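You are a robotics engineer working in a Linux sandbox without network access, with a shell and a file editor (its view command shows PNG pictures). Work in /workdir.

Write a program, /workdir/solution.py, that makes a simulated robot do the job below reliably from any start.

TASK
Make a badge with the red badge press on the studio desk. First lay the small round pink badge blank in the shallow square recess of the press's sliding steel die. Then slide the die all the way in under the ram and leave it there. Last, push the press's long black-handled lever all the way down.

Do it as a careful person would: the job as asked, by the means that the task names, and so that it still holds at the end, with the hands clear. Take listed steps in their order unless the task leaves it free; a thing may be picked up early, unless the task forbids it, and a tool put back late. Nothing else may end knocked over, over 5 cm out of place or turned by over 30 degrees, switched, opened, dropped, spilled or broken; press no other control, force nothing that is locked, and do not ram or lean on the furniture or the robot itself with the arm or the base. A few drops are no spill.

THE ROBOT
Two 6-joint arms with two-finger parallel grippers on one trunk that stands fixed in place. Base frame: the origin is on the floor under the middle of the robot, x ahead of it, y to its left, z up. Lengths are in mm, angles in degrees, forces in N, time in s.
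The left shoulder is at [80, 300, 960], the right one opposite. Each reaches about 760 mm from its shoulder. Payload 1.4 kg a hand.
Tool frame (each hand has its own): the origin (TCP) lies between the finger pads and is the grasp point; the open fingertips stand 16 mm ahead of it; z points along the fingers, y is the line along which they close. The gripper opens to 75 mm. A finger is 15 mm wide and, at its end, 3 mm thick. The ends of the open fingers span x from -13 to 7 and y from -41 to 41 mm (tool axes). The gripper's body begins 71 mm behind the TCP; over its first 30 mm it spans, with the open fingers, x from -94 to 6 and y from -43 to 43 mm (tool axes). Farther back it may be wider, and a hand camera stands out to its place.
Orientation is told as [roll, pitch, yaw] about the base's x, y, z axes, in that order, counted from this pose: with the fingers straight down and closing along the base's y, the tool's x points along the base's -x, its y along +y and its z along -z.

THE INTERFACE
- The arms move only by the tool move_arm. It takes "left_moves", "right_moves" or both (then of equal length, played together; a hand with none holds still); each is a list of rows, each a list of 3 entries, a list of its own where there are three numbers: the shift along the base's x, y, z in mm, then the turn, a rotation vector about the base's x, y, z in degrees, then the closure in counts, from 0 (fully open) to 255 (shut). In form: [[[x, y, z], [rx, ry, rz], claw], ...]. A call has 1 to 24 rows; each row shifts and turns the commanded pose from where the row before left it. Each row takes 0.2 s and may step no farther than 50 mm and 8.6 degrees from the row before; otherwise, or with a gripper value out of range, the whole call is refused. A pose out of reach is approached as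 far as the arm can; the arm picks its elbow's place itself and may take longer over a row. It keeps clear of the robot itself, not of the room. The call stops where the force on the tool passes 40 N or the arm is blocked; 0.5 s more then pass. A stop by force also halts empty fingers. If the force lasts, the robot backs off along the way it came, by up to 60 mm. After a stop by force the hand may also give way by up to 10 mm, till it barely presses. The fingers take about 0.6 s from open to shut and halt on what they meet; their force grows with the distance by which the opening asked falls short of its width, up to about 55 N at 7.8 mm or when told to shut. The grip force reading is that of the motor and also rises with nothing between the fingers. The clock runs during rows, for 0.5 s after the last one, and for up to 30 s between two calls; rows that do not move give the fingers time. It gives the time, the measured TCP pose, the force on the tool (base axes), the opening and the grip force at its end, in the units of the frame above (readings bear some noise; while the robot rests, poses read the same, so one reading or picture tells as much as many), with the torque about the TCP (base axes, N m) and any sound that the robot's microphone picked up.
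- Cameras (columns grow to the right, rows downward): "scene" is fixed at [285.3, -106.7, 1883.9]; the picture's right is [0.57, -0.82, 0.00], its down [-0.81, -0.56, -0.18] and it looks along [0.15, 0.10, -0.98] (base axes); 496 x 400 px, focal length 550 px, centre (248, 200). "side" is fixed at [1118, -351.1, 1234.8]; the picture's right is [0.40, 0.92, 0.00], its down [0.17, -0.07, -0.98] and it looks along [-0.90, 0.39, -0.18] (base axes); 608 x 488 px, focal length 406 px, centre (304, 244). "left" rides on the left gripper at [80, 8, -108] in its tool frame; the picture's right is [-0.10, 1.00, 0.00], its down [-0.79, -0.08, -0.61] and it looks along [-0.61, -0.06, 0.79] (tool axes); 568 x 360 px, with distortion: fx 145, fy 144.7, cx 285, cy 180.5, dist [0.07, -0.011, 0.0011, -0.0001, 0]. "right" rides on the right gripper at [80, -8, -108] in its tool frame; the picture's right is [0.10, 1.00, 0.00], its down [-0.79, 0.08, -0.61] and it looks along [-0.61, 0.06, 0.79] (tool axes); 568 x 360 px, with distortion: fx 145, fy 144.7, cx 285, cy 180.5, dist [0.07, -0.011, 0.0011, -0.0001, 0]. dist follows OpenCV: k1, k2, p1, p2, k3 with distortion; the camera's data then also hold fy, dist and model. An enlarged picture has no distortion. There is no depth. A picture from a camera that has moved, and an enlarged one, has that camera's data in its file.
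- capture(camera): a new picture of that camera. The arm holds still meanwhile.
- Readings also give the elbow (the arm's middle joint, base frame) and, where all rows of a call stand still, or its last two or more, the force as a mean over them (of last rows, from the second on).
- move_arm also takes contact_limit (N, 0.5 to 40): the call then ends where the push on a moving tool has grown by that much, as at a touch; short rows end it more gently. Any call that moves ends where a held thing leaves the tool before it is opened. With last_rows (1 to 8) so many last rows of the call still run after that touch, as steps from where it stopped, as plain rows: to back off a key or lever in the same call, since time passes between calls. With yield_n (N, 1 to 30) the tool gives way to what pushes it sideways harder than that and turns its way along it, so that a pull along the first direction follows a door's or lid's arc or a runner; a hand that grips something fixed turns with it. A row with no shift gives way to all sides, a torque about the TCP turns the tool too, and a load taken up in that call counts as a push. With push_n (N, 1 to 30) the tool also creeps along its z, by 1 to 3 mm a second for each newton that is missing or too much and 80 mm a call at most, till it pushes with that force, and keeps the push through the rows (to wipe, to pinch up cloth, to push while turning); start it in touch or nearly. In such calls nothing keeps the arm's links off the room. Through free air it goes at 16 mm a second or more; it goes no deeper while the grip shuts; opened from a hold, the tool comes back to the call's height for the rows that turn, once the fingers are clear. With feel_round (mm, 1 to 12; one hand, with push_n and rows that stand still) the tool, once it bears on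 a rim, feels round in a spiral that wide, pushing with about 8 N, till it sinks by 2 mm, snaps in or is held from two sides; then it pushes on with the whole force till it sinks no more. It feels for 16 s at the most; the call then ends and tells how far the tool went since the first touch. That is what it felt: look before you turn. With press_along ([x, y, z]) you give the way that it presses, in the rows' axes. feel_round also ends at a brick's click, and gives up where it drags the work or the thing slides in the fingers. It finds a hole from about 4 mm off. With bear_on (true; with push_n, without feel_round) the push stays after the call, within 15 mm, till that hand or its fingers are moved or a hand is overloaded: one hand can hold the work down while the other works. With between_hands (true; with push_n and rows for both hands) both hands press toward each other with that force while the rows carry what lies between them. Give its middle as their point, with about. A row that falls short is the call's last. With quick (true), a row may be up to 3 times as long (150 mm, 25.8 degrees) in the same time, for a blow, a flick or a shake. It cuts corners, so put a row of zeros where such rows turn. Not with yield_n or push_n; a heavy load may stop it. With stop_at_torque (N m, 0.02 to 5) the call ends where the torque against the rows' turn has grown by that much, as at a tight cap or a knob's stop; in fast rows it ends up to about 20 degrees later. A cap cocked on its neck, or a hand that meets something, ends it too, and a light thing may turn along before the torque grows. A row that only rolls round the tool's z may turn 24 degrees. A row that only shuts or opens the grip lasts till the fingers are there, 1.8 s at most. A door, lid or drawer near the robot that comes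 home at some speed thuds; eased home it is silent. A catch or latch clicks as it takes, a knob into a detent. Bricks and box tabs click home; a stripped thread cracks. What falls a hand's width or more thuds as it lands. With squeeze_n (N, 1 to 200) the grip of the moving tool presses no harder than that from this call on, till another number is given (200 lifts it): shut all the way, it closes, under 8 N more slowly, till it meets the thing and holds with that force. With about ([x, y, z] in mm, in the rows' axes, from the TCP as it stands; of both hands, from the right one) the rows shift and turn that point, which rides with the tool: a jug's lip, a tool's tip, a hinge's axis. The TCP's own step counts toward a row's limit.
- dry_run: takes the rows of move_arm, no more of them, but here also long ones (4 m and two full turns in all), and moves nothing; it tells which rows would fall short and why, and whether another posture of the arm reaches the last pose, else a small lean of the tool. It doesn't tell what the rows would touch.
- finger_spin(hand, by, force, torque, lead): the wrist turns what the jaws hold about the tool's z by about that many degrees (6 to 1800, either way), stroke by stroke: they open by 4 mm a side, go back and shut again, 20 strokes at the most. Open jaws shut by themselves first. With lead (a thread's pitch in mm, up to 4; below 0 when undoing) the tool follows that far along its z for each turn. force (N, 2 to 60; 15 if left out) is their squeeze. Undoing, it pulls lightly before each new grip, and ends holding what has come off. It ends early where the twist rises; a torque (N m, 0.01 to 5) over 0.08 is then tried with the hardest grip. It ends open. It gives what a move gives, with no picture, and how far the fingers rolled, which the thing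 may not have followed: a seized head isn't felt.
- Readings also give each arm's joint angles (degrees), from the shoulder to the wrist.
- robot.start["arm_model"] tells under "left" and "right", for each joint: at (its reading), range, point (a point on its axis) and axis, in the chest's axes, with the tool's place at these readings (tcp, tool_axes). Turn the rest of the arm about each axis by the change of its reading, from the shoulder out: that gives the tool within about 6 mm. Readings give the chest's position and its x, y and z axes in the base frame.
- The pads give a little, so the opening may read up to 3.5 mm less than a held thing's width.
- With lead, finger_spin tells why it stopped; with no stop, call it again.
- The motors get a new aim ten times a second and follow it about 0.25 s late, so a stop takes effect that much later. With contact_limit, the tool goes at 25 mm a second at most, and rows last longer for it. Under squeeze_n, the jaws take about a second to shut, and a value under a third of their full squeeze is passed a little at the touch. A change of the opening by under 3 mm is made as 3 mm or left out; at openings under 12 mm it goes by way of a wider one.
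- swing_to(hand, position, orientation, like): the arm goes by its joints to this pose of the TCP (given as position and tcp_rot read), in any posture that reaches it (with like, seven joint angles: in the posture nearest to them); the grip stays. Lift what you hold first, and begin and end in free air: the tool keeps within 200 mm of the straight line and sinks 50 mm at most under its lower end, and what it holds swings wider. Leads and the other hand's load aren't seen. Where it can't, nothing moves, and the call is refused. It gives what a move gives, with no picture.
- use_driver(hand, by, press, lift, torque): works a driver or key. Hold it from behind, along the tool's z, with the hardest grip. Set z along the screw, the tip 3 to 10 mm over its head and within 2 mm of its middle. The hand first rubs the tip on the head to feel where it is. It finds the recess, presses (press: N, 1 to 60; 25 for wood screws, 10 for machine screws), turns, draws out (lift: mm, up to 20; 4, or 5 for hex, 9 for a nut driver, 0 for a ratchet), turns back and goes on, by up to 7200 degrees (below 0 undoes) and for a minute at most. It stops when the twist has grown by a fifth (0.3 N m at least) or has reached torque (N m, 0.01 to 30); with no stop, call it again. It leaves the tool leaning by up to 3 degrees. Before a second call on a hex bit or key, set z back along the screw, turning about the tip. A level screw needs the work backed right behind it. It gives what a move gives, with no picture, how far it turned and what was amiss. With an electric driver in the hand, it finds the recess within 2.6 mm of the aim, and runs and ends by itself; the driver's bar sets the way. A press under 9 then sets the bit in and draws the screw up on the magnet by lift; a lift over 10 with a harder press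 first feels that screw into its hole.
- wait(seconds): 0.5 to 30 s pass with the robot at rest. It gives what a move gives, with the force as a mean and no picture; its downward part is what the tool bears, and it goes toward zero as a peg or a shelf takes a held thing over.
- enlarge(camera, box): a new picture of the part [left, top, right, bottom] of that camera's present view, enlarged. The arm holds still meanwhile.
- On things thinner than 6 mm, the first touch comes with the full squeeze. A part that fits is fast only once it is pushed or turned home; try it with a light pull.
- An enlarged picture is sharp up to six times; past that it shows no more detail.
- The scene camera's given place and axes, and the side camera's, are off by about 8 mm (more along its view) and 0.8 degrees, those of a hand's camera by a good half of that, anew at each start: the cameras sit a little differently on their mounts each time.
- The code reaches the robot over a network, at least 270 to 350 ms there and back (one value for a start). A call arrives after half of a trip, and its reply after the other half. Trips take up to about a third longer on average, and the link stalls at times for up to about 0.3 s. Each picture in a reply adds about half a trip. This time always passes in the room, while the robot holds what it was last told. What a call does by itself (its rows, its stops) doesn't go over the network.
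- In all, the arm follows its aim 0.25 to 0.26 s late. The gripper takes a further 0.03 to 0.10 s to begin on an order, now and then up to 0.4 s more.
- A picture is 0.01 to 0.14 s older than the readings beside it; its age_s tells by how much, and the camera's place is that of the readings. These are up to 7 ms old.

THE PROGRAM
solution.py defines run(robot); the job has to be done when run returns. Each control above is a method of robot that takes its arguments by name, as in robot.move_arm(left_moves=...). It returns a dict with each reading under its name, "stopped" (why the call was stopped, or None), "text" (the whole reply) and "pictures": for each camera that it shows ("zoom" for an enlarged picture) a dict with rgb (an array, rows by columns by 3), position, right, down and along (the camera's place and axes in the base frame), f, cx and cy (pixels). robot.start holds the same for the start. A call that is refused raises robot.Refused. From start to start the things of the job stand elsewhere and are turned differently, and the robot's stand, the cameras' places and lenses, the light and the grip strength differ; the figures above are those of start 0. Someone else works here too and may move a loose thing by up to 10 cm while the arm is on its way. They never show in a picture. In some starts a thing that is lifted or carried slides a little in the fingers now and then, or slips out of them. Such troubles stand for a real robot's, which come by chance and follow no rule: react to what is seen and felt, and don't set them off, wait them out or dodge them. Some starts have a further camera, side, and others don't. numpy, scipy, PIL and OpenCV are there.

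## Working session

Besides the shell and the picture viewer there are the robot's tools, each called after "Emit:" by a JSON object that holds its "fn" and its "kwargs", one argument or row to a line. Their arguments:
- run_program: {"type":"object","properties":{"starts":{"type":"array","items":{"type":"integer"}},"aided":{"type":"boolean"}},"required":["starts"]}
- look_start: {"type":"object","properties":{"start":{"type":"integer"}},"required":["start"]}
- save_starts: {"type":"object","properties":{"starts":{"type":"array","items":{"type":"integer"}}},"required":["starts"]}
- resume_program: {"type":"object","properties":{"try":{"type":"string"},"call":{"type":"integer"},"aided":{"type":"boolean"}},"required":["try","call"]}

Start 0 reads:
clock: 0.0
left_position: [396.7, 299.4, 885.3]
left_tcp_rot: [0.3, 0.1, -0.7]
left_contact_force: [-0.9, -1.4, 0.6]
left_ft_torque: [0.02, 0.01, -0.02]
left_gripper_width: 74.9
left_grasp_force: 0.0
left_joint angles: [0.3, 26.7, 0.0, 93.2, 60.1, 90.3, -0.4]
left_elbow: [199.1, 299.1, 1196.0]
right_position: [397.6, -297.9, 884.1]
right_tcp_rot: [0.3, 0.0, 0.5]
right_contact_force: [0.5, 0.1, -0.2]
right_ft_torque: [0.02, 0.02, 0.01]
right_gripper_width: 74.9
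right_grasp_force: 0.0
right_joint angles: [0.2, 26.8, 0.0, 93.3, 59.9, 89.7, -0.2]
right_elbow: [199.1, -299.1, 1195.9]
chest position: [-0.0, -0.1, 960.0]
chest axes: [[1.0, 0.0, 0.0], [0.0, 1.0, 0.0], [0.0, 0.0, 1.0]]
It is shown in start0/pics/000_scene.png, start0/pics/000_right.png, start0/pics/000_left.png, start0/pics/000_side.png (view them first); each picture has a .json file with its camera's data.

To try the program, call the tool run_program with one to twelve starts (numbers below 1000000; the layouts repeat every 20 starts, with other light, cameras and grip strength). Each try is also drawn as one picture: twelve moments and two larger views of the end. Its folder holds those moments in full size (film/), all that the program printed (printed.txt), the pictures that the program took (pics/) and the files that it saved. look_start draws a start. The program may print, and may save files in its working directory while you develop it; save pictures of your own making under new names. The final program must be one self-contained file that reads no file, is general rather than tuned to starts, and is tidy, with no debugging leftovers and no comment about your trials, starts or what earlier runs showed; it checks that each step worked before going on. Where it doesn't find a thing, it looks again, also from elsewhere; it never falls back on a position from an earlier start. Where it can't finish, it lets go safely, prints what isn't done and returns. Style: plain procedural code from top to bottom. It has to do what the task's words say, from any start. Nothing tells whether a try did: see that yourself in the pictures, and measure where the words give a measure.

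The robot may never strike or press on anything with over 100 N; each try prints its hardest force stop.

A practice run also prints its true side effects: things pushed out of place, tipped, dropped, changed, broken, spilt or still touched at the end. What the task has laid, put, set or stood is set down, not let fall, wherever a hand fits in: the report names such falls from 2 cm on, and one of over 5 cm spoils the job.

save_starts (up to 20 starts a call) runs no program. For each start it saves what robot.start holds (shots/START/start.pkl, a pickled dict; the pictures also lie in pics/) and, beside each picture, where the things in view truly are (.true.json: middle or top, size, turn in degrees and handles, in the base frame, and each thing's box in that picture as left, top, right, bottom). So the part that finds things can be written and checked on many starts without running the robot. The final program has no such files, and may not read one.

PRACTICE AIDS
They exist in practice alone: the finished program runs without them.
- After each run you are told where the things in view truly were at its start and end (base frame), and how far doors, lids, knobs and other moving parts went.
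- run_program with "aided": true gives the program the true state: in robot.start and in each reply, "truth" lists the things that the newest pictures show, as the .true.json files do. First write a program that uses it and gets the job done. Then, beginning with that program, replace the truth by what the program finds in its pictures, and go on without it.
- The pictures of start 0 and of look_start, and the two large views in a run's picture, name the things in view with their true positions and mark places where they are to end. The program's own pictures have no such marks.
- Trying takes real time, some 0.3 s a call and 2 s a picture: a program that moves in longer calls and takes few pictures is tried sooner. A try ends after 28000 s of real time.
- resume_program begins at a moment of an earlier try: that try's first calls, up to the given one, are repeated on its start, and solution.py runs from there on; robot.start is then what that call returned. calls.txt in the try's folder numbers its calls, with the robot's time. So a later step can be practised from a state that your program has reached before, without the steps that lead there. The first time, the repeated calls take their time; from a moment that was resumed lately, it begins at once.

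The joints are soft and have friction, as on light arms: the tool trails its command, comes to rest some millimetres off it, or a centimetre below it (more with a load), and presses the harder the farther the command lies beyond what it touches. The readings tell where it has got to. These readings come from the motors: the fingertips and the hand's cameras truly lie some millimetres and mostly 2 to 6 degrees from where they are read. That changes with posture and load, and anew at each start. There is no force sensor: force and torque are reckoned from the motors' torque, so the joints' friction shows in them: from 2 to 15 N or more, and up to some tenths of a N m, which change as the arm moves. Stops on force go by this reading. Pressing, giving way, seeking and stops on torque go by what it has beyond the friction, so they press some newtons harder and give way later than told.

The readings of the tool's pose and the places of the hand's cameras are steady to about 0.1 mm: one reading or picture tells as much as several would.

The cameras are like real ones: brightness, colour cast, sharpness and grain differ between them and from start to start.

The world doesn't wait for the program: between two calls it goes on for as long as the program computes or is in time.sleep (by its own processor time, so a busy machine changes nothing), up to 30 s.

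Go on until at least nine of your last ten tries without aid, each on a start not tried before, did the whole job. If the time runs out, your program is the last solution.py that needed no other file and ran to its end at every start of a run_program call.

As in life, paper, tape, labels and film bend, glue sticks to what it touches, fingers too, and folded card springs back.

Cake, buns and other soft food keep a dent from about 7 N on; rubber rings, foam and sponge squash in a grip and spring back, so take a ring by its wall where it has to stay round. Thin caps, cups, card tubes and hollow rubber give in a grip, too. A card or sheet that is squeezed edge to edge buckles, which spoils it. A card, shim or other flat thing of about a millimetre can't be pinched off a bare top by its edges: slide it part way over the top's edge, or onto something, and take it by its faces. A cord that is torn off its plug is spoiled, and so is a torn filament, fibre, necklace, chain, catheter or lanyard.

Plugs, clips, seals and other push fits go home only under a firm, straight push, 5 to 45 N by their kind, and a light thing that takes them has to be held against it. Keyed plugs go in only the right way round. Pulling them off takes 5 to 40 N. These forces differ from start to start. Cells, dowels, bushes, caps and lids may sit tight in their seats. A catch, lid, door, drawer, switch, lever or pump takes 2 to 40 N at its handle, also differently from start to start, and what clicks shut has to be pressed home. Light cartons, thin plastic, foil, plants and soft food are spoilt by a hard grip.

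```bash
cd /workdir; ls -laR . | head -60; cat start0/pics/*.json; nproc; python3 -c "import cv2, numpy, scipy; print(cv2.__version__, numpy.__version__, scipy.__version__)"
```

```text
.:
total 16
drwxr-xr-x  4 agent agent 4096 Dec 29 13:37 .
drwxr-xr-x 22 root  root  4096 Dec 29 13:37 ..
drwxr-xr-x  2 agent agent 4096 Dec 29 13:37 pics
drwxr-xr-x  3 agent agent 4096 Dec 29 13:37 start0

./pics:
total 8
drwxr-xr-x 2 agent agent 4096 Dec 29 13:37 .
drwxr-xr-x 4 agent agent 4096 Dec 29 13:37 ..

./start0:
total 12
drwxr-xr-x 3 agent agent 4096 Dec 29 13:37 .
drwxr-xr-x 4 agent agent 4096 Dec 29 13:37 ..
drwxr-xr-x 2 agent agent 4096 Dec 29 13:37 pics

./start0/pics:
total 1296
drwxr-xr-x 2 agent agent   4096 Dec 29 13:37 .
drwxr-xr-x 3 agent agent   4096 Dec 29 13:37 ..
-rw-r--r-- 1 agent agent    269 Jan  1  1970 000_left.json
-rw-r--r-- 1 agent agent 274119 Jan  1  1970 000_left.png
-rw-r--r-- 1 agent agent    272 Jan  1  1970 000_right.json
-rw-r--r-- 1 agent agent 274009 Jan  1  1970 000_right.png
-rw-r--r-- 1 agent agent    194 Jan  1  1970 000_scene.json
-rw-r--r-- 1 agent agent 323178 Jan  1  1970 000_scene.png
-rw-r--r-- 1 agent agent    196 Jan  1  1970 000_side.json
-rw-r--r-- 1 agent agent 426397 Jan  1  1970 000_side.png
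{"position": [316.9, 308.1, 994.1], "right": [0.109, 0.994, 0.0052], "down": [0.7869, -0.0895, 0.6105], "along": [0.6074, -0.0625, -0.792], "f": 145.0, "cx": 285.0, "cy": 180.5, "fy": 144.7, "dist": [0.07, -0.011, 0.0011, -0.0001, 0], "model": "radial", "age_s": 0.111}{"position": [317.9, -307.9, 991.3], "right": [-0.1055, 0.9944, 0.0058], "down": [0.7866, 0.0799, 0.6123], "along": [0.6084, 0.0692, -0.7906], "f": 145.0, "cx": 285.0, "cy": 180.5, "fy": 144.7, "dist": [0.07, -0.011, 0.0011, -0.0001, 0], "model": "radial", "age_s": 0.121}{"position": [285.3, -106.7, 1883.9], "right": [0.5671, -0.8237, 0.0], "down": [-0.8105, -0.558, -0.1782], "along": [0.1467, 0.101, -0.984], "f": 549.5, "cx": 248.0, "cy": 200.0, "age_s": 0.126}{"position": [1118.0, -351.1, 1234.8], "right": [0.3968, 0.9179, 0.0], "down": [0.1666, -0.072, -0.9834], "along": [-0.9027, 0.3902, -0.1815], "f": 406.2, "cx": 304.0, "cy": 244.0, "age_s": 0.136}2
4.12.0 2.3.5 1.16.1
```

View /workdir/start0/pics/000_scene.png

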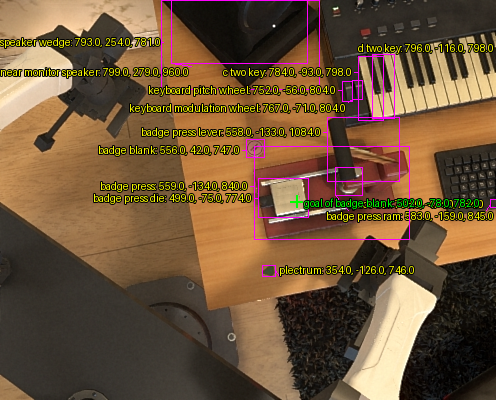

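View /workdir/start0/pics/000_side.png

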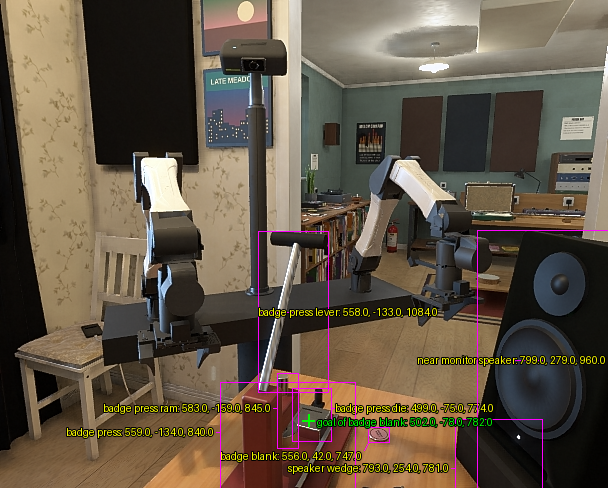

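View /workdir/start0/pics/000_left.png

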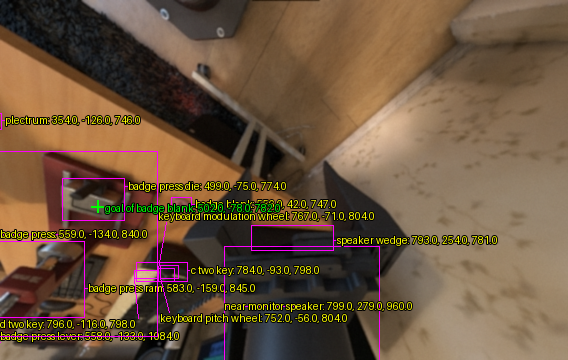

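View /workdir/start0/pics/000_right.png

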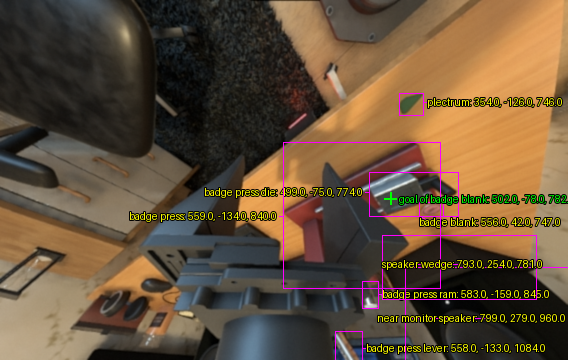

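Emit:
{"fn": "save_starts", "kwargs": {
  "starts": [0,1,2,3,4,5,6,7,8,9,10,11,12,13,14,15,16,17,18,19]
}}

```text
shots/0: start.pkl, pics/000_scene.true.json, pics/000_right.true.json, pics/000_left.true.json, pics/000_side.true.json
shots/1: start.pkl, pics/000_scene.true.json, pics/000_right.true.json, pics/000_left.true.json, pics/000_side.true.json
shots/2: start.pkl, pics/000_scene.true.json, pics/000_right.true.json, pics/000_left.true.json, pics/000_side.true.json
shots/3: start.pkl, pics/000_scene.true.json, pics/000_right.true.json, pics/000_left.true.json, pics/000_side.true.json
shots/4: start.pkl, pics/000_scene.true.json, pics/000_right.true.json, pics/000_left.true.json, pics/000_side.true.json
shots/5: start.pkl, pics/000_scene.true.json, pics/000_right.true.json, pics/000_left.true.json, pics/000_side.true.json
shots/6: start.pkl, pics/000_scene.true.json, pics/000_right.true.json, pics/000_left.true.json, pics/000_side.true.json
shots/7: start.pkl, pics/000_scene.true.json, pics/000_right.true.json, pics/000_left.true.json, pics/000_side.true.json
shots/8: start.pkl, pics/000_scene.true.json, pics/000_right.true.json, pics/000_left.true.json, pics/000_side.true.json
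shots/9: start.pkl, pics/000_scene.true.json, pics/000_right.true.json, pics/000_left.true.json, pics/000_side.true.json
shots/10: start.pkl, pics/000_scene.true.json, pics/000_right.true.json, pics/000_left.true.json, pics/000_side.true.json
shots/11: start.pkl, pics/000_scene.true.json, pics/000_right.true.json, pics/000_left.true.json, pics/000_side.true.json
shots/12: start.pkl, pics/000_scene.true.json, pics/000_right.true.json, pics/000_left.true.json, pics/000_side.true.json
shots/13: start.pkl, pics/000_scene.true.json, pics/000_right.true.json, pics/000_left.true.json, pics/000_side.true.json
shots/14: start.pkl, pics/000_scene.true.json, pics/000_right.true.json, pics/000_left.true.json, pics/000_side.true.json
shots/15: start.pkl, pics/000_scene.true.json, pics/000_right.true.json, pics/000_left.true.json, pics/000_side.true.json
shots/16: start.pkl, pics/000_scene.true.json, pics/000_right.true.json, pics/000_left.true.json, pics/000_side.true.json
shots/17: start.pkl, pics/000_scene.true.json, pics/000_right.true.json, pics/000_left.true.json, pics/000_side.true.json
shots/18: start.pkl, pics/000_scene.true.json, pics/000_right.true.json, pics/000_left.true.json, pics/000_side.true.json
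shots/19: start.pkl, pics/000_scene.true.json, pics/000_right.true.json, pics/000_left.true.json, pics/000_side.true.json
```

```bash
cd /workdir; ls -R shots/0; cat shots/0/pics/000_scene.true.json; echo; python3 -c "
import pickle
d=pickle.load(open('shots/0/start.pkl','rb'))
for k,v in d.items():
    if k=='pictures':
        for c,p in v.items(): print(c,{a:(b if a!='rgb' else b.shape) for a,b in p.items()})
    else: print(k,':',v)
"
```

```text
shots/0:
pics
start.pkl

shots/0/pics:
000_left.json
000_left.png
000_left.true.json
000_right.json
000_right.png
000_right.true.json
000_scene.json
000_scene.png
000_scene.true.json
000_side.json
000_side.png
000_side.true.json
{"time_s": 0.0, "things": [{"name": "badge blank", "centre": [556.0, 42.0, 747.0], "size": [39.0, 39.0, 4.0], "yaw": 167.0, "tilt": 0, "foot_top_z": [745.0, 749.0], "box": [246, 139, 264, 157]}, {"name": "badge press die cup", "top": [502.0, -78.0, 782.0], "size": [41.0, 41.0], "yaw": -135.0}, {"name": "badge press die", "centre": [499.0, -75.0, 774.0], "handles": [[463.0, -39.0, 797.0]], "moves": "slides", "axis": [0.71, -0.71, 0.0], "now": 0.0, "shut_open": [0.0, 115.0], "box": [258, 178, 308, 217]}, {"name": "badge press lever", "centre": [558.0, -133.0, 1084.0], "handles": [[537.0, -113.0, 1125.0]], "moves": "turns", "axis": [-0.71, -0.71, 0.0], "pivot": [631.0, -206.0, 935.0], "now": -0.0, "shut_open": [0.0, 55.0], "box": [327, 117, 399, 181]}, {"name": "plectrum", "centre": [354.0, -126.0, 746.0], "size": [23.0, 27.0, 1.0], "yaw": -135.0, "tilt": 0, "foot_top_z": [745.0, 746.0], "box": [262, 265, 275, 276]}, {"name": "badge press ram", "centre": [583.0, -159.0, 845.0], "moves": "slides", "axis": [0.0, 0.0, -1.0], "now": 0.0, "shut_open": [0.0, 29.0], "box": [335, 167, 362, 195]}, {"name": "badge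 press", "centre": [559.0, -134.0, 840.0], "size": [150.0, 280.0, 190.0], "yaw": -135.0, "tilt": 0, "foot_top_z": [745.0, 935.0], "box": [254, 146, 409, 239]}, {"name": "near monitor speaker", "centre": [799.0, 279.0, 960.0], "size": [200.0, 250.0, 335.0], "yaw": -14.0, "tilt": 9, "foot_top_z": [775.0, 1145.0], "box": [171, 0, 307, 63]}, {"name": "speaker wedge", "centre": [793.0, 254.0, 781.0], "size": [210.0, 300.0, 72.0], "yaw": -14.0, "tilt": 0, "foot_top_z": [745.0, 817.0], "box": [161, 0, 319, 89]}, {"name": "space bar", "centre": [768.0, -474.0, 764.0], "handles": [[768.0, -474.0, 767.0]], "moves": "slides", "axis": [0.0, 0.0, -1.0], "now": -0.0, "shut_open": [0.0, 2.0], "box": [490, 199, 496, 207]}, {"name": "keyboard pitch wheel", "centre": [752.0, -56.0, 804.0], "handles": [[752.0, -56.0, 819.0]], "moves": "turns", "axis": [-0.71, 0.71, 0.0], "pivot": [752.0, -56.0, 803.0], "now": -0.0, "shut_open": [-40.0, 40.0], "box": [342, 81, 352, 101]}, {"name": "keyboard modulation wheel", "centre": [767.0, -71.0, 804.0], "handles": [[767.0, -71.0, 819.0]], "moves": "turns", "axis": [-0.71, 0.71, 0.0], "pivot": [767.0, -71.0, 803.0], "now": -0.0, "shut_open": [-40.0, 40.0], "box": [352, 80, 362, 99]}, {"name": "c two key", "centre": [784.0, -93.0, 798.0], "handles": [[756.0, -124.0, 804.0]], "moves": "slides", "axis": [0.0, 0.0, -1.0], "now": -0.0, "shut_open": [0.0, 9.0], "box": [358, 56, 383, 120]}, {"name": "d two key", "centre": [796.0, -116.0, 798.0], "handles": [[773.0, -140.0, 804.0]], "moves": "slides", "axis": [0.0, 0.0, -1.0], "now": -0.0, "shut_open": [0.0, 9.0], "box": [372, 54, 394, 118]}]}
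stopped : None
text : clock: 0.0
left_position: [396.7, 299.4, 885.3]
left_tcp_rot: [0.3, 0.1, -0.7]
left_contact_force: [-0.9, -1.4, 0.6]
left_ft_torque: [0.02, 0.01, -0.02]
left_gripper_width: 74.9
left_grasp_force: 0.0
left_joint angles: [0.3, 26.7, 0.0, 93.2, 60.1, 90.3, -0.4]
left_elbow: [199.1, 299.1, 1196.0]
right_position: [397.6, -297.9, 884.1]
right_tcp_rot: [0.3, 0.0, 0.5]
right_contact_force: [0.5, 0.1, -0.2]
right_ft_torque: [0.02, 0.02, 0.01]
right_gripper_width: 74.9
right_grasp_force: 0.0
right_joint angles: [0.2, 26.8, 0.0, 93.3, 59.9, 89.7, -0.2]
right_elbow: [199.1, -299.1, 1195.9]
chest position: [-0.0, -0.1, 960.0]
chest axes: [[1.0, 0.0, 0.0], [0.0, 1.0, 0.0], [0.0, 0.0, 1.0]]
clock : 0.0
left_position : [396.7, 299.4, 885.3]
left_tcp_rot : [0.3, 0.1, -0.7]
left_contact_force : [-0.9, -1.4, 0.6]
left_ft_torque : [0.02, 0.01, -0.02]
left_gripper_width : 74.9
left_grasp_force : 0.0
left_joint angles : [0.3, 26.7, 0.0, 93.2, 60.1, 90.3, -0.4]
left_elbow : [199.1, 299.1, 1196.0]
right_position : [397.6, -297.9, 884.1]
right_tcp_rot : [0.3, 0.0, 0.5]
right_contact_force : [0.5, 0.1, -0.2]
right_ft_torque : [0.02, 0.02, 0.01]
right_gripper_width : 74.9
right_grasp_force : 0.0
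right_joint angles : [0.2, 26.8, 0.0, 93.3, 59.9, 89.7, -0.2]
right_elbow : [199.1, -299.1, 1195.9]
chest position : [-0.0, -0.1, 960.0]
chest axes : [[1.0, 0.0, 0.0], [0.0, 1.0, 0.0], [0.0, 0.0, 1.0]]
scene {'position': array([ 285.3, -106.7, 1883.9]), 'right': array([ 0.5671, -0.8237,  0.    ]), 'down': array([-0.8105, -0.558 , -0.1782]), 'along': array([ 0.1467,  0.101 , -0.984 ]), 'f': 549.5, 'cx': 248.0, 'cy': 200.0, 'age_s': 0.126, 'rgb': (400, 496, 3)}
right {'position': array([ 317.9, -307.9,  991.3]), 'right': array([-0.1055,  0.9944,  0.0058]), 'down': array([0.7866, 0.0799, 0.6123]), 'along': array([ 0.6084,  0.0692, -0.7906]), 'f': 145.0, 'cx': 285.0, 'cy': 180.5, 'fy': 144.7, 'dist': array([ 0.07  , -0.011 ,  0.0011, -0.0001,  0.    ]), 'model': 'radial', 'age_s': 0.121, 'rgb': (360, 568, 3)}
left {'position': array([316.9, 308.1, 994.1]), 'right': array([0.109 , 0.994 , 0.0052]), 'down': array([ 0.7869, -0.0895,  0.6105]), 'along': array([ 0.6074, -0.0625, -0.792 ]), 'f': 145.0, 'cx': 285.0, 'cy': 180.5, 'fy': 144.7, 'dist': array([ 0.07  , -0.011 ,  0.0011, -0.0001,  0.    ]), 'model': 'radial', 'age_s': 0.111, 'rgb': (360, 568, 3)}
side {'position': array([1118. , -351.1, 1234.8]), 'right': array([0.3968, 0.9179, 0.    ]), 'down': array([ 0.1666, -0.072 , -0.9834]), 'along': array([-0.9027,  0.3902, -0.1815]), 'f': 406.2, 'cx': 304.0, 'cy': 244.0, 'age_s': 0.136, 'rgb': (488, 608, 3)}
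arm_model : {'left': {'at': [0.31, 26.73, 0.0, 93.23, 60.1, 90.3, -0.36], 'range': [[-148.0, 173.0], [-88.0, 118.0], [0.0, 0.0], [2.0, 175.0], [-88.0, 88.0], [2.0, 178.0], [-118.0, 118.0]], 'point': [[60.0, 300.0, -40.9], [80.0, 299.9, 0.0], [80.0, 299.9, 0.0], [198.7, 299.2, 235.8], [441.0, 297.9, 165.4], [480.4, 297.7, 91.4], [440.9, 298.1, 56.1]], 'axis': [[0.0, 0.0, -1.0], [0.0054, 1.0, 0.0], [0.0, 0.0, 0.0], [0.0054, 1.0, 0.0], [0.0054, 1.0, 0.0], [1.0, -0.0054, -0.001], [0.0009, -0.0052, 1.0]], 'slides': [False, False, False, False, False, False, False], 'tcp': [396.7, 299.3, -74.8], 'tool_axes': [[-0.9999, 0.0118, 0.001], [0.0118, 0.9999, 0.0052], [-0.0009, 0.0052, -1.0]]}, 'right': {'at': [0.21, 26.83, 0.0, 93.28, 59.87, 89.66, -0.24], 'range': [[-148.0, 173.0], [-88.0, 118.0], [0.0, 0.0], [2.0, 175.0], [-88.0, 88.0], [2.0, 178.0], [-118.0, 118.0]], 'point': [[60.0, -300.0, -40.9], [80.0, -299.9, 0.0], [80.0, -299.9, 0.0], [199.2, -299.5, 235.6], [441.2, -298.6, 164.6], [480.7, -298.5, 90.6], [441.2, -298.4, 55.3]], 'axis': [[0.0, 0.0, 1.0], [-0.0037, 1.0, 0.0], [0.0, 0.0, 0.0], [-0.0037, 1.0, 0.0], [-0.0037, 1.0, 0.0], [-1.0, -0.0037, -0.0003], [0.0003, 0.0059, -1.0]], 'slides': [False, False, False, False, False, False, False], 'tcp': [397.3, -298.0, -75.7], 'tool_axes': [[-1.0, -0.0079, -0.0003], [-0.0079, 1.0, 0.0059], [0.0003, 0.0059, -1.0]]}}
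```

```bash
cd /workdir; cat > summ.py <<'E'
import pickle,json,sys,glob,os
import numpy as np
def truth(s):
    T={}
    for f in glob.glob(f'shots/{s}/pics/*.true.json'):
        for t in json.load(open(f))['things']: T[t['name']]=t
    return T
if __name__=='__main__':
  for s in sorted(int(x) for x in os.listdir('shots')):
    d=pickle.load(open(f'shots/{s}/start.pkl','rb'))
    T=truth(s)
    p=T['badge press'];b=T['badge blank'];c=T['badge press die cup'];die=T['badge press die'];l=T['badge press lever']
    print(s,list(d['pictures']),'chest',d['chest position'],'L',d['left_position'],'R',d['right_position'])
    print('   press',p['centre'],p['size'],p['yaw'],'blank',b['centre'],b['size'],'cup',c['top'],c['size'])
    print('   die',die['centre'],die['handles'],die['now'],die['shut_open'],'lever',l['handles'],l['pivot'],l['shut_open'])
    print('   scene',d['pictures']['scene']['position'],d['pictures']['scene']['f'],d['pictures']['scene']['rgb'].shape,d['pictures']['left']['f'],d['pictures']['left']['rgb'].shape, [k for k in T if not k.startswith('badge')])
E
python3 summ.py
python3 -c "
import cv2,numpy as np
for k in range(2):
    ims=[cv2.resize(cv2.imread(f'shots/{s}/pics/000_scene.png'),(496,400)) for s in range(k*10,k*10+10)]
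    ims+= [ims[0]*0]*2
    cv2.imwrite(f'pics/m{k}.png',np.vstack([np.hstack(ims[i*4:i*4+4]) for i in range(3)]))
"
```

```text
0 ['scene', 'right', 'left', 'side'] chest [-0.0, -0.1, 960.0] L [396.7, 299.4, 885.3] R [397.6, -297.9, 884.1]
   press [559.0, -134.0, 840.0] [150.0, 280.0, 190.0] -135.0 blank [556.0, 42.0, 747.0] [39.0, 39.0, 4.0] cup [502.0, -78.0, 782.0] [41.0, 41.0]
   die [499.0, -75.0, 774.0] [[463.0, -39.0, 797.0]] 0.0 [0.0, 115.0] lever [[537.0, -113.0, 1125.0]] [631.0, -206.0, 935.0] [0.0, 55.0]
   scene [ 285.3 -106.7 1883.9] 549.5 (400, 496, 3) 145.0 (360, 568, 3) ['plectrum', 'near monitor speaker', 'speaker wedge', 'space bar', 'keyboard pitch wheel', 'keyboard modulation wheel', 'c two key', 'd two key']
1 ['scene', 'right', 'left', 'side'] chest [0.0, 0.1, 959.7] L [393.2, 300.3, 888.7] R [397.3, -298.1, 884.3]
   press [523.0, -99.0, 840.0] [150.0, 280.0, 190.0] -135.0 blank [431.0, 168.0, 747.0] [39.0, 39.0, 4.0] cup [467.0, -42.0, 782.0] [41.0, 41.0]
   die [463.0, -39.0, 774.0] [[428.0, -4.0, 797.0]] 0.0 [0.0, 115.0] lever [[502.0, -78.0, 1125.0]] [595.0, -171.0, 935.0] [0.0, 55.0]
   scene [ 333.7 -164.7 1883.6] 549.5 (400, 496, 3) 145.0 (360, 568, 3) ['plectrum', 'near monitor speaker', 'speaker wedge', 'keyboard pitch wheel', 'd two key', 'keyboard modulation wheel', 'c two key', 'e two key']
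2 ['scene', 'right', 'left', 'side'] chest [-0.0, -0.1, 960.0] L [300.4, 243.3, 884.7] R [397.9, -299.2, 884.2]
   press [440.0, 300.0, 840.0] [150.0, 280.0, 190.0] -90.0 blank [405.0, 434.0, 747.0] [39.0, 39.0, 4.0] cup [360.0, 300.0, 782.0] [41.0, 41.0]
   die [355.0, 300.0, 774.0] [[305.0, 300.0, 797.0]] 0.0 [0.0, 115.0] lever [[410.0, 300.0, 1125.0]] [542.0, 300.0, 935.0] [0.0, 55.0]
   scene [ 179.6  506.9 2310.8] 549.5 (400, 496, 3) 145.0 (360, 568, 3) ['plectrum', 'keyboard pitch wheel', 'keyboard modulation wheel', 'c two key', 'd two key', 'c sharp two key', 'e two key', 'd sharp two key', 'f two key', 'g two key']
3 ['scene', 'right', 'left', 'side'] chest [0.1, 0.1, 959.9] L [397.6, 303.1, 884.6] R [397.7, -301.9, 884.3]
   press [559.0, -134.0, 840.0] [150.0, 280.0, 190.0] -135.0 blank [530.0, 60.0, 747.0] [39.0, 39.0, 4.0] cup [502.0, -78.0, 782.0] [41.0, 41.0]
   die [499.0, -75.0, 774.0] [[463.0, -39.0, 797.0]] 0.0 [0.0, 115.0] lever [[537.0, -113.0, 1125.0]] [631.0, -206.0, 935.0] [0.0, 55.0]
   scene [ 376.2 -189.2 1869.9] 549.5 (400, 496, 3) 145.0 (360, 568, 3) ['plectrum', 'near monitor speaker', 'speaker wedge', 'keyboard pitch wheel', 'keyboard modulation wheel', 'c two key', 'd two key']
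4 ['scene', 'right', 'left', 'side'] chest [-0.1, -0.2, 960.0] L [398.3, 303.0, 885.1] R [395.3, -300.8, 884.4]
   press [594.0, -170.0, 840.0] [150.0, 280.0, 190.0] -135.0 blank [513.0, 114.0, 747.0] [39.0, 39.0, 4.0] cup [537.0, -113.0, 782.0] [41.0, 41.0]
   die [534.0, -110.0, 774.0] [[499.0, -74.0, 797.0]] 0.0 [0.0, 115.0] lever [[573.0, -148.0, 1125.0]] [666.0, -242.0, 935.0] [0.0, 55.0]
   scene [ 528.2 -204.6 1876.5] 549.5 (400, 496, 3) 145.0 (360, 568, 3) ['plectrum', 'near monitor speaker']
5 ['scene', 'right', 'left', 'side'] chest [-0.1, 0.3, 960.0] L [397.7, 300.4, 884.7] R [399.1, -303.5, 884.8]
   press [559.0, -134.0, 840.0] [150.0, 280.0, 190.0] -135.0 blank [549.0, 150.0, 747.0] [39.0, 39.0, 4.0] cup [502.0, -78.0, 782.0] [41.0, 41.0]
   die [499.0, -75.0, 774.0] [[463.0, -39.0, 797.0]] 0.0 [0.0, 115.0] lever [[537.0, -113.0, 1125.0]] [631.0, -206.0, 935.0] [0.0, 55.0]
   scene [ 734.8  100.8 1851.3] 467.8 (400, 496, 3) 145.0 (360, 568, 3) ['plectrum', 'near monitor speaker', 'speaker wedge', 'space bar', 'keyboard pitch wheel', 'keyboard modulation wheel', 'c two key', 'd two key']
6 ['scene', 'right', 'left', 'side'] chest [0.2, -0.0, 960.2] L [398.2, 300.7, 885.9] R [397.8, -297.5, 884.5]
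   press [594.0, -170.0, 840.0] [150.0, 280.0, 190.0] -135.0 blank [583.0, 89.0, 747.0] [39.0, 39.0, 4.0] cup [537.0, -113.0, 782.0] [41.0, 41.0]
   die [534.0, -110.0, 774.0] [[499.0, -74.0, 797.0]] 0.0 [0.0, 115.0] lever [[573.0, -148.0, 1125.0]] [666.0, -242.0, 935.0] [0.0, 55.0]
   scene [ 288.4 -311.4 1852.1] 549.5 (400, 496, 3) 145.0 (360, 568, 3) ['plectrum', 'near monitor speaker', 'keyboard pitch wheel']
7 ['scene', 'right', 'left', 'side'] chest [-0.1, 0.0, 960.0] L [396.8, 302.6, 884.7] R [397.0, -300.4, 884.5]
   press [523.0, -170.0, 840.0] [150.0, 280.0, 190.0] -135.0 blank [556.0, 105.0, 747.0] [39.0, 39.0, 4.0] cup [467.0, -113.0, 782.0] [41.0, 41.0]
   die [463.0, -110.0, 774.0] [[428.0, -74.0, 797.0]] 0.0 [0.0, 115.0] lever [[502.0, -148.0, 1125.0]] [595.0, -242.0, 935.0] [0.0, 55.0]
   scene [ 132.5 -163.1 1856.4] 549.5 (400, 496, 3) 145.0 (360, 568, 3) ['plectrum', 'near monitor speaker', 'speaker wedge', 'keyboard pitch wheel', 'keyboard modulation wheel', 'c two key', 'd two key', 'e two key', 'f two key', 'c sharp two key']
8 ['scene', 'right', 'left', 'side'] chest [-0.1, 0.1, 960.2] L [396.7, 299.7, 885.0] R [398.1, -303.1, 884.5]
   press [559.0, -205.0, 840.0] [150.0, 280.0, 190.0] -135.0 blank [468.0, -18.0, 747.0] [39.0, 39.0, 4.0] cup [502.0, -148.0, 782.0] [41.0, 41.0]
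   die [499.0, -145.0, 774.0] [[463.0, -110.0, 797.0]] 0.0 [0.0, 115.0] lever [[537.0, -184.0, 1125.0]] [631.0, -277.0, 935.0] [0.0, 55.0]
   scene [ 188.  -156.8 1858.1] 549.5 (400, 496, 3) 145.0 (360, 568, 3) ['plectrum', 'keyboard pitch wheel', 'keyboard modulation wheel', 'near monitor speaker', 'c two key', 'd two key', 'speaker wedge', 'e two key']
9 ['scene', 'right', 'left', 'side'] chest [0.1, 0.0, 960.1] L [397.1, 299.4, 885.7] R [398.2, -300.6, 884.7]
   press [559.0, -205.0, 840.0] [150.0, 280.0, 190.0] -135.0 blank [508.0, 69.0, 747.0] [39.0, 39.0, 4.0] cup [502.0, -148.0, 782.0] [41.0, 41.0]
   die [499.0, -145.0, 774.0] [[463.0, -110.0, 797.0]] 0.0 [0.0, 115.0] lever [[537.0, -184.0, 1125.0]] [631.0, -277.0, 935.0] [0.0, 55.0]
   scene [ 525.4 -127.6 1886.6] 549.5 (400, 496, 3) 145.0 (360, 568, 3) ['plectrum', 'keyboard pitch wheel', 'keyboard modulation wheel', 'near monitor speaker', 'c two key', 'd two key', 'speaker wedge', 'e two key']
10 ['scene', 'right', 'left', 'side'] chest [0.1, -0.0, 959.9] L [397.6, 301.7, 884.7] R [398.4, -302.8, 884.6]
   press [559.0, -134.0, 840.0] [150.0, 280.0, 190.0] -135.0 blank [441.0, 123.0, 747.0] [39.0, 39.0, 4.0] cup [502.0, -78.0, 782.0] [41.0, 41.0]
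   die [499.0, -75.0, 774.0] [[463.0, -39.0, 797.0]] 0.0 [0.0, 115.0] lever [[537.0, -113.0, 1125.0]] [631.0, -206.0, 935.0] [0.0, 55.0]
   scene [ 429.9  159.9 1881.1] 549.5 (400, 496, 3) 145.0 (360, 568, 3) ['plectrum', 'near monitor speaker', 'speaker wedge', 'space bar', 'keyboard pitch wheel', 'keyboard modulation wheel', 'c two key', 'd two key']
11 ['scene', 'right', 'left', 'side'] chest [-0.0, -0.0, 959.9] L [396.5, 300.6, 884.9] R [397.2, -301.0, 884.4]
   press [629.0, -134.0, 840.0] [150.0, 280.0, 190.0] -135.0 blank [628.0, 181.0, 747.0] [39.0, 39.0, 4.0] cup [573.0, -78.0, 782.0] [41.0, 41.0]
   die [570.0, -75.0, 774.0] [[534.0, -39.0, 797.0]] 0.0 [0.0, 115.0] lever [[608.0, -113.0, 1125.0]] [701.0, -206.0, 935.0] [0.0, 55.0]
   scene [ 368.3 -184.  1917.6] 549.5 (400, 496, 3) 145.0 (360, 568, 3) ['plectrum']
12 ['scene', 'right', 'left', 'side'] chest [0.0, -0.0, 959.8] L [398.7, 297.1, 885.7] R [397.7, -302.7, 884.4]
   press [523.0, -170.0, 840.0] [150.0, 280.0, 190.0] -135.0 blank [562.0, 6.0, 747.0] [39.0, 39.0, 4.0] cup [467.0, -113.0, 782.0] [41.0, 41.0]
   die [463.0, -110.0, 774.0] [[428.0, -74.0, 797.0]] 0.0 [0.0, 115.0] lever [[502.0, -148.0, 1125.0]] [595.0, -242.0, 935.0] [0.0, 55.0]
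   scene [ 375.9  -70.5 1892.3] 549.5 (400, 496, 3) 145.0 (360, 568, 3) ['plectrum', 'near monitor speaker', 'speaker wedge', 'keyboard pitch wheel', 'keyboard modulation wheel', 'c two key', 'd two key', 'space bar', 'e two key', 'f two key']
13 ['scene', 'right', 'left', 'side'] chest [-0.1, 0.0, 960.0] L [396.6, 299.6, 885.8] R [397.8, -299.9, 884.5]
   press [559.0, -134.0, 840.0] [150.0, 280.0, 190.0] -135.0 blank [573.0, 112.0, 747.0] [39.0, 39.0, 4.0] cup [502.0, -78.0, 782.0] [41.0, 41.0]
   die [499.0, -75.0, 774.0] [[463.0, -39.0, 797.0]] 0.0 [0.0, 115.0] lever [[537.0, -113.0, 1125.0]] [631.0, -206.0, 935.0] [0.0, 55.0]
   scene [ 323.7  -85.7 1912.3] 549.5 (400, 496, 3) 145.0 (360, 568, 3) ['plectrum', 'near monitor speaker', 'speaker wedge', 'space bar', 'keyboard pitch wheel', 'keyboard modulation wheel', 'c two key', 'd two key']
14 ['scene', 'right', 'left', 'side'] chest [-0.0, 0.2, 959.8] L [397.4, 303.2, 885.1] R [397.9, -301.9, 884.5]
   press [523.0, -99.0, 840.0] [150.0, 280.0, 190.0] -135.0 blank [438.0, 146.0, 747.0] [39.0, 39.0, 4.0] cup [467.0, -42.0, 782.0] [41.0, 41.0]
   die [463.0, -39.0, 774.0] [[428.0, -4.0, 797.0]] 0.0 [0.0, 115.0] lever [[502.0, -78.0, 1125.0]] [595.0, -171.0, 935.0] [0.0, 55.0]
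   scene [ 540.9   56.2 1881.7] 549.5 (400, 496, 3) 145.0 (360, 568, 3) ['plectrum', 'near monitor speaker', 'speaker wedge', 'keyboard pitch wheel', 'd two key', 'keyboard modulation wheel', 'c two key', 'e two key']
15 ['scene', 'right', 'left', 'side'] chest [0.1, -0.0, 959.8] L [397.3, 299.1, 884.5] R [396.6, -302.1, 884.2]
   press [629.0, -134.0, 840.0] [150.0, 280.0, 190.0] -135.0 blank [623.0, 152.0, 747.0] [39.0, 39.0, 4.0] cup [573.0, -78.0, 782.0] [41.0, 41.0]
   die [570.0, -75.0, 774.0] [[534.0, -39.0, 797.0]] 0.0 [0.0, 115.0] lever [[608.0, -113.0, 1125.0]] [701.0, -206.0, 935.0] [0.0, 55.0]
   scene [ 313.4 -269.1 1882.1] 549.5 (400, 496, 3) 145.0 (360, 568, 3) ['plectrum']
16 ['scene', 'right', 'left', 'side'] chest [0.0, 0.0, 960.1] L [397.6, 298.5, 884.9] R [397.8, -301.1, 884.3]
   press [559.0, -134.0, 840.0] [150.0, 280.0, 190.0] -135.0 blank [545.0, 176.0, 747.0] [39.0, 39.0, 4.0] cup [502.0, -78.0, 782.0] [41.0, 41.0]
   die [499.0, -75.0, 774.0] [[463.0, -39.0, 797.0]] 0.0 [0.0, 115.0] lever [[537.0, -113.0, 1125.0]] [631.0, -206.0, 935.0] [0.0, 55.0]
   scene [ 382.9 -303.  1869.6] 549.5 (400, 496, 3) 145.0 (360, 568, 3) ['plectrum', 'near monitor speaker', 'speaker wedge', 'keyboard pitch wheel', 'keyboard modulation wheel', 'c two key', 'd two key']
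17 ['scene', 'right', 'left', 'side'] chest [0.1, 0.1, 960.0] L [397.0, 297.7, 885.3] R [397.6, -300.5, 884.3]
   press [629.0, -134.0, 840.0] [150.0, 280.0, 190.0] -135.0 blank [605.0, 119.0, 747.0] [39.0, 39.0, 4.0] cup [573.0, -78.0, 782.0] [41.0, 41.0]
   die [570.0, -75.0, 774.0] [[534.0, -39.0, 797.0]] 0.0 [0.0, 115.0] lever [[608.0, -113.0, 1125.0]] [701.0, -206.0, 935.0] [0.0, 55.0]
   scene [ 308.4 -236.8 1886.9] 549.5 (400, 496, 3) 145.0 (360, 568, 3) ['plectrum']
18 ['scene', 'right', 'left', 'side'] chest [0.0, -0.0, 960.2] L [396.9, 299.8, 885.2] R [393.8, -299.9, 884.3]
   press [629.0, -134.0, 840.0] [150.0, 280.0, 190.0] -135.0 blank [591.0, 123.0, 747.0] [39.0, 39.0, 4.0] cup [573.0, -78.0, 782.0] [41.0, 41.0]
   die [570.0, -75.0, 774.0] [[534.0, -39.0, 797.0]] 0.0 [0.0, 115.0] lever [[608.0, -113.0, 1125.0]] [701.0, -206.0, 935.0] [0.0, 55.0]
   scene [ 703.8  104.7 1871.6] 510.9 (400, 496, 3) 145.0 (360, 568, 3) ['plectrum']
19 ['scene', 'right', 'left', 'side'] chest [-0.2, -0.1, 959.9] L [396.1, 299.9, 888.2] R [399.8, -297.6, 884.7]
   press [523.0, -99.0, 840.0] [150.0, 280.0, 190.0] -135.0 blank [491.0, 123.0, 747.0] [39.0, 39.0, 4.0] cup [467.0, -42.0, 782.0] [41.0, 41.0]
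   die [463.0, -39.0, 774.0] [[428.0, -4.0, 797.0]] 0.0 [0.0, 115.0] lever [[502.0, -78.0, 1125.0]] [595.0, -171.0, 935.0] [0.0, 55.0]
   scene [ 302.3 -115.3 1885.5] 549.5 (400, 496, 3) 145.0 (360, 568, 3) ['plectrum', 'near monitor speaker', 'speaker wedge', 'space bar', 'keyboard pitch wheel', 'd two key', 'keyboard modulation wheel', 'c two key', 'e two key', 'f two key']
```

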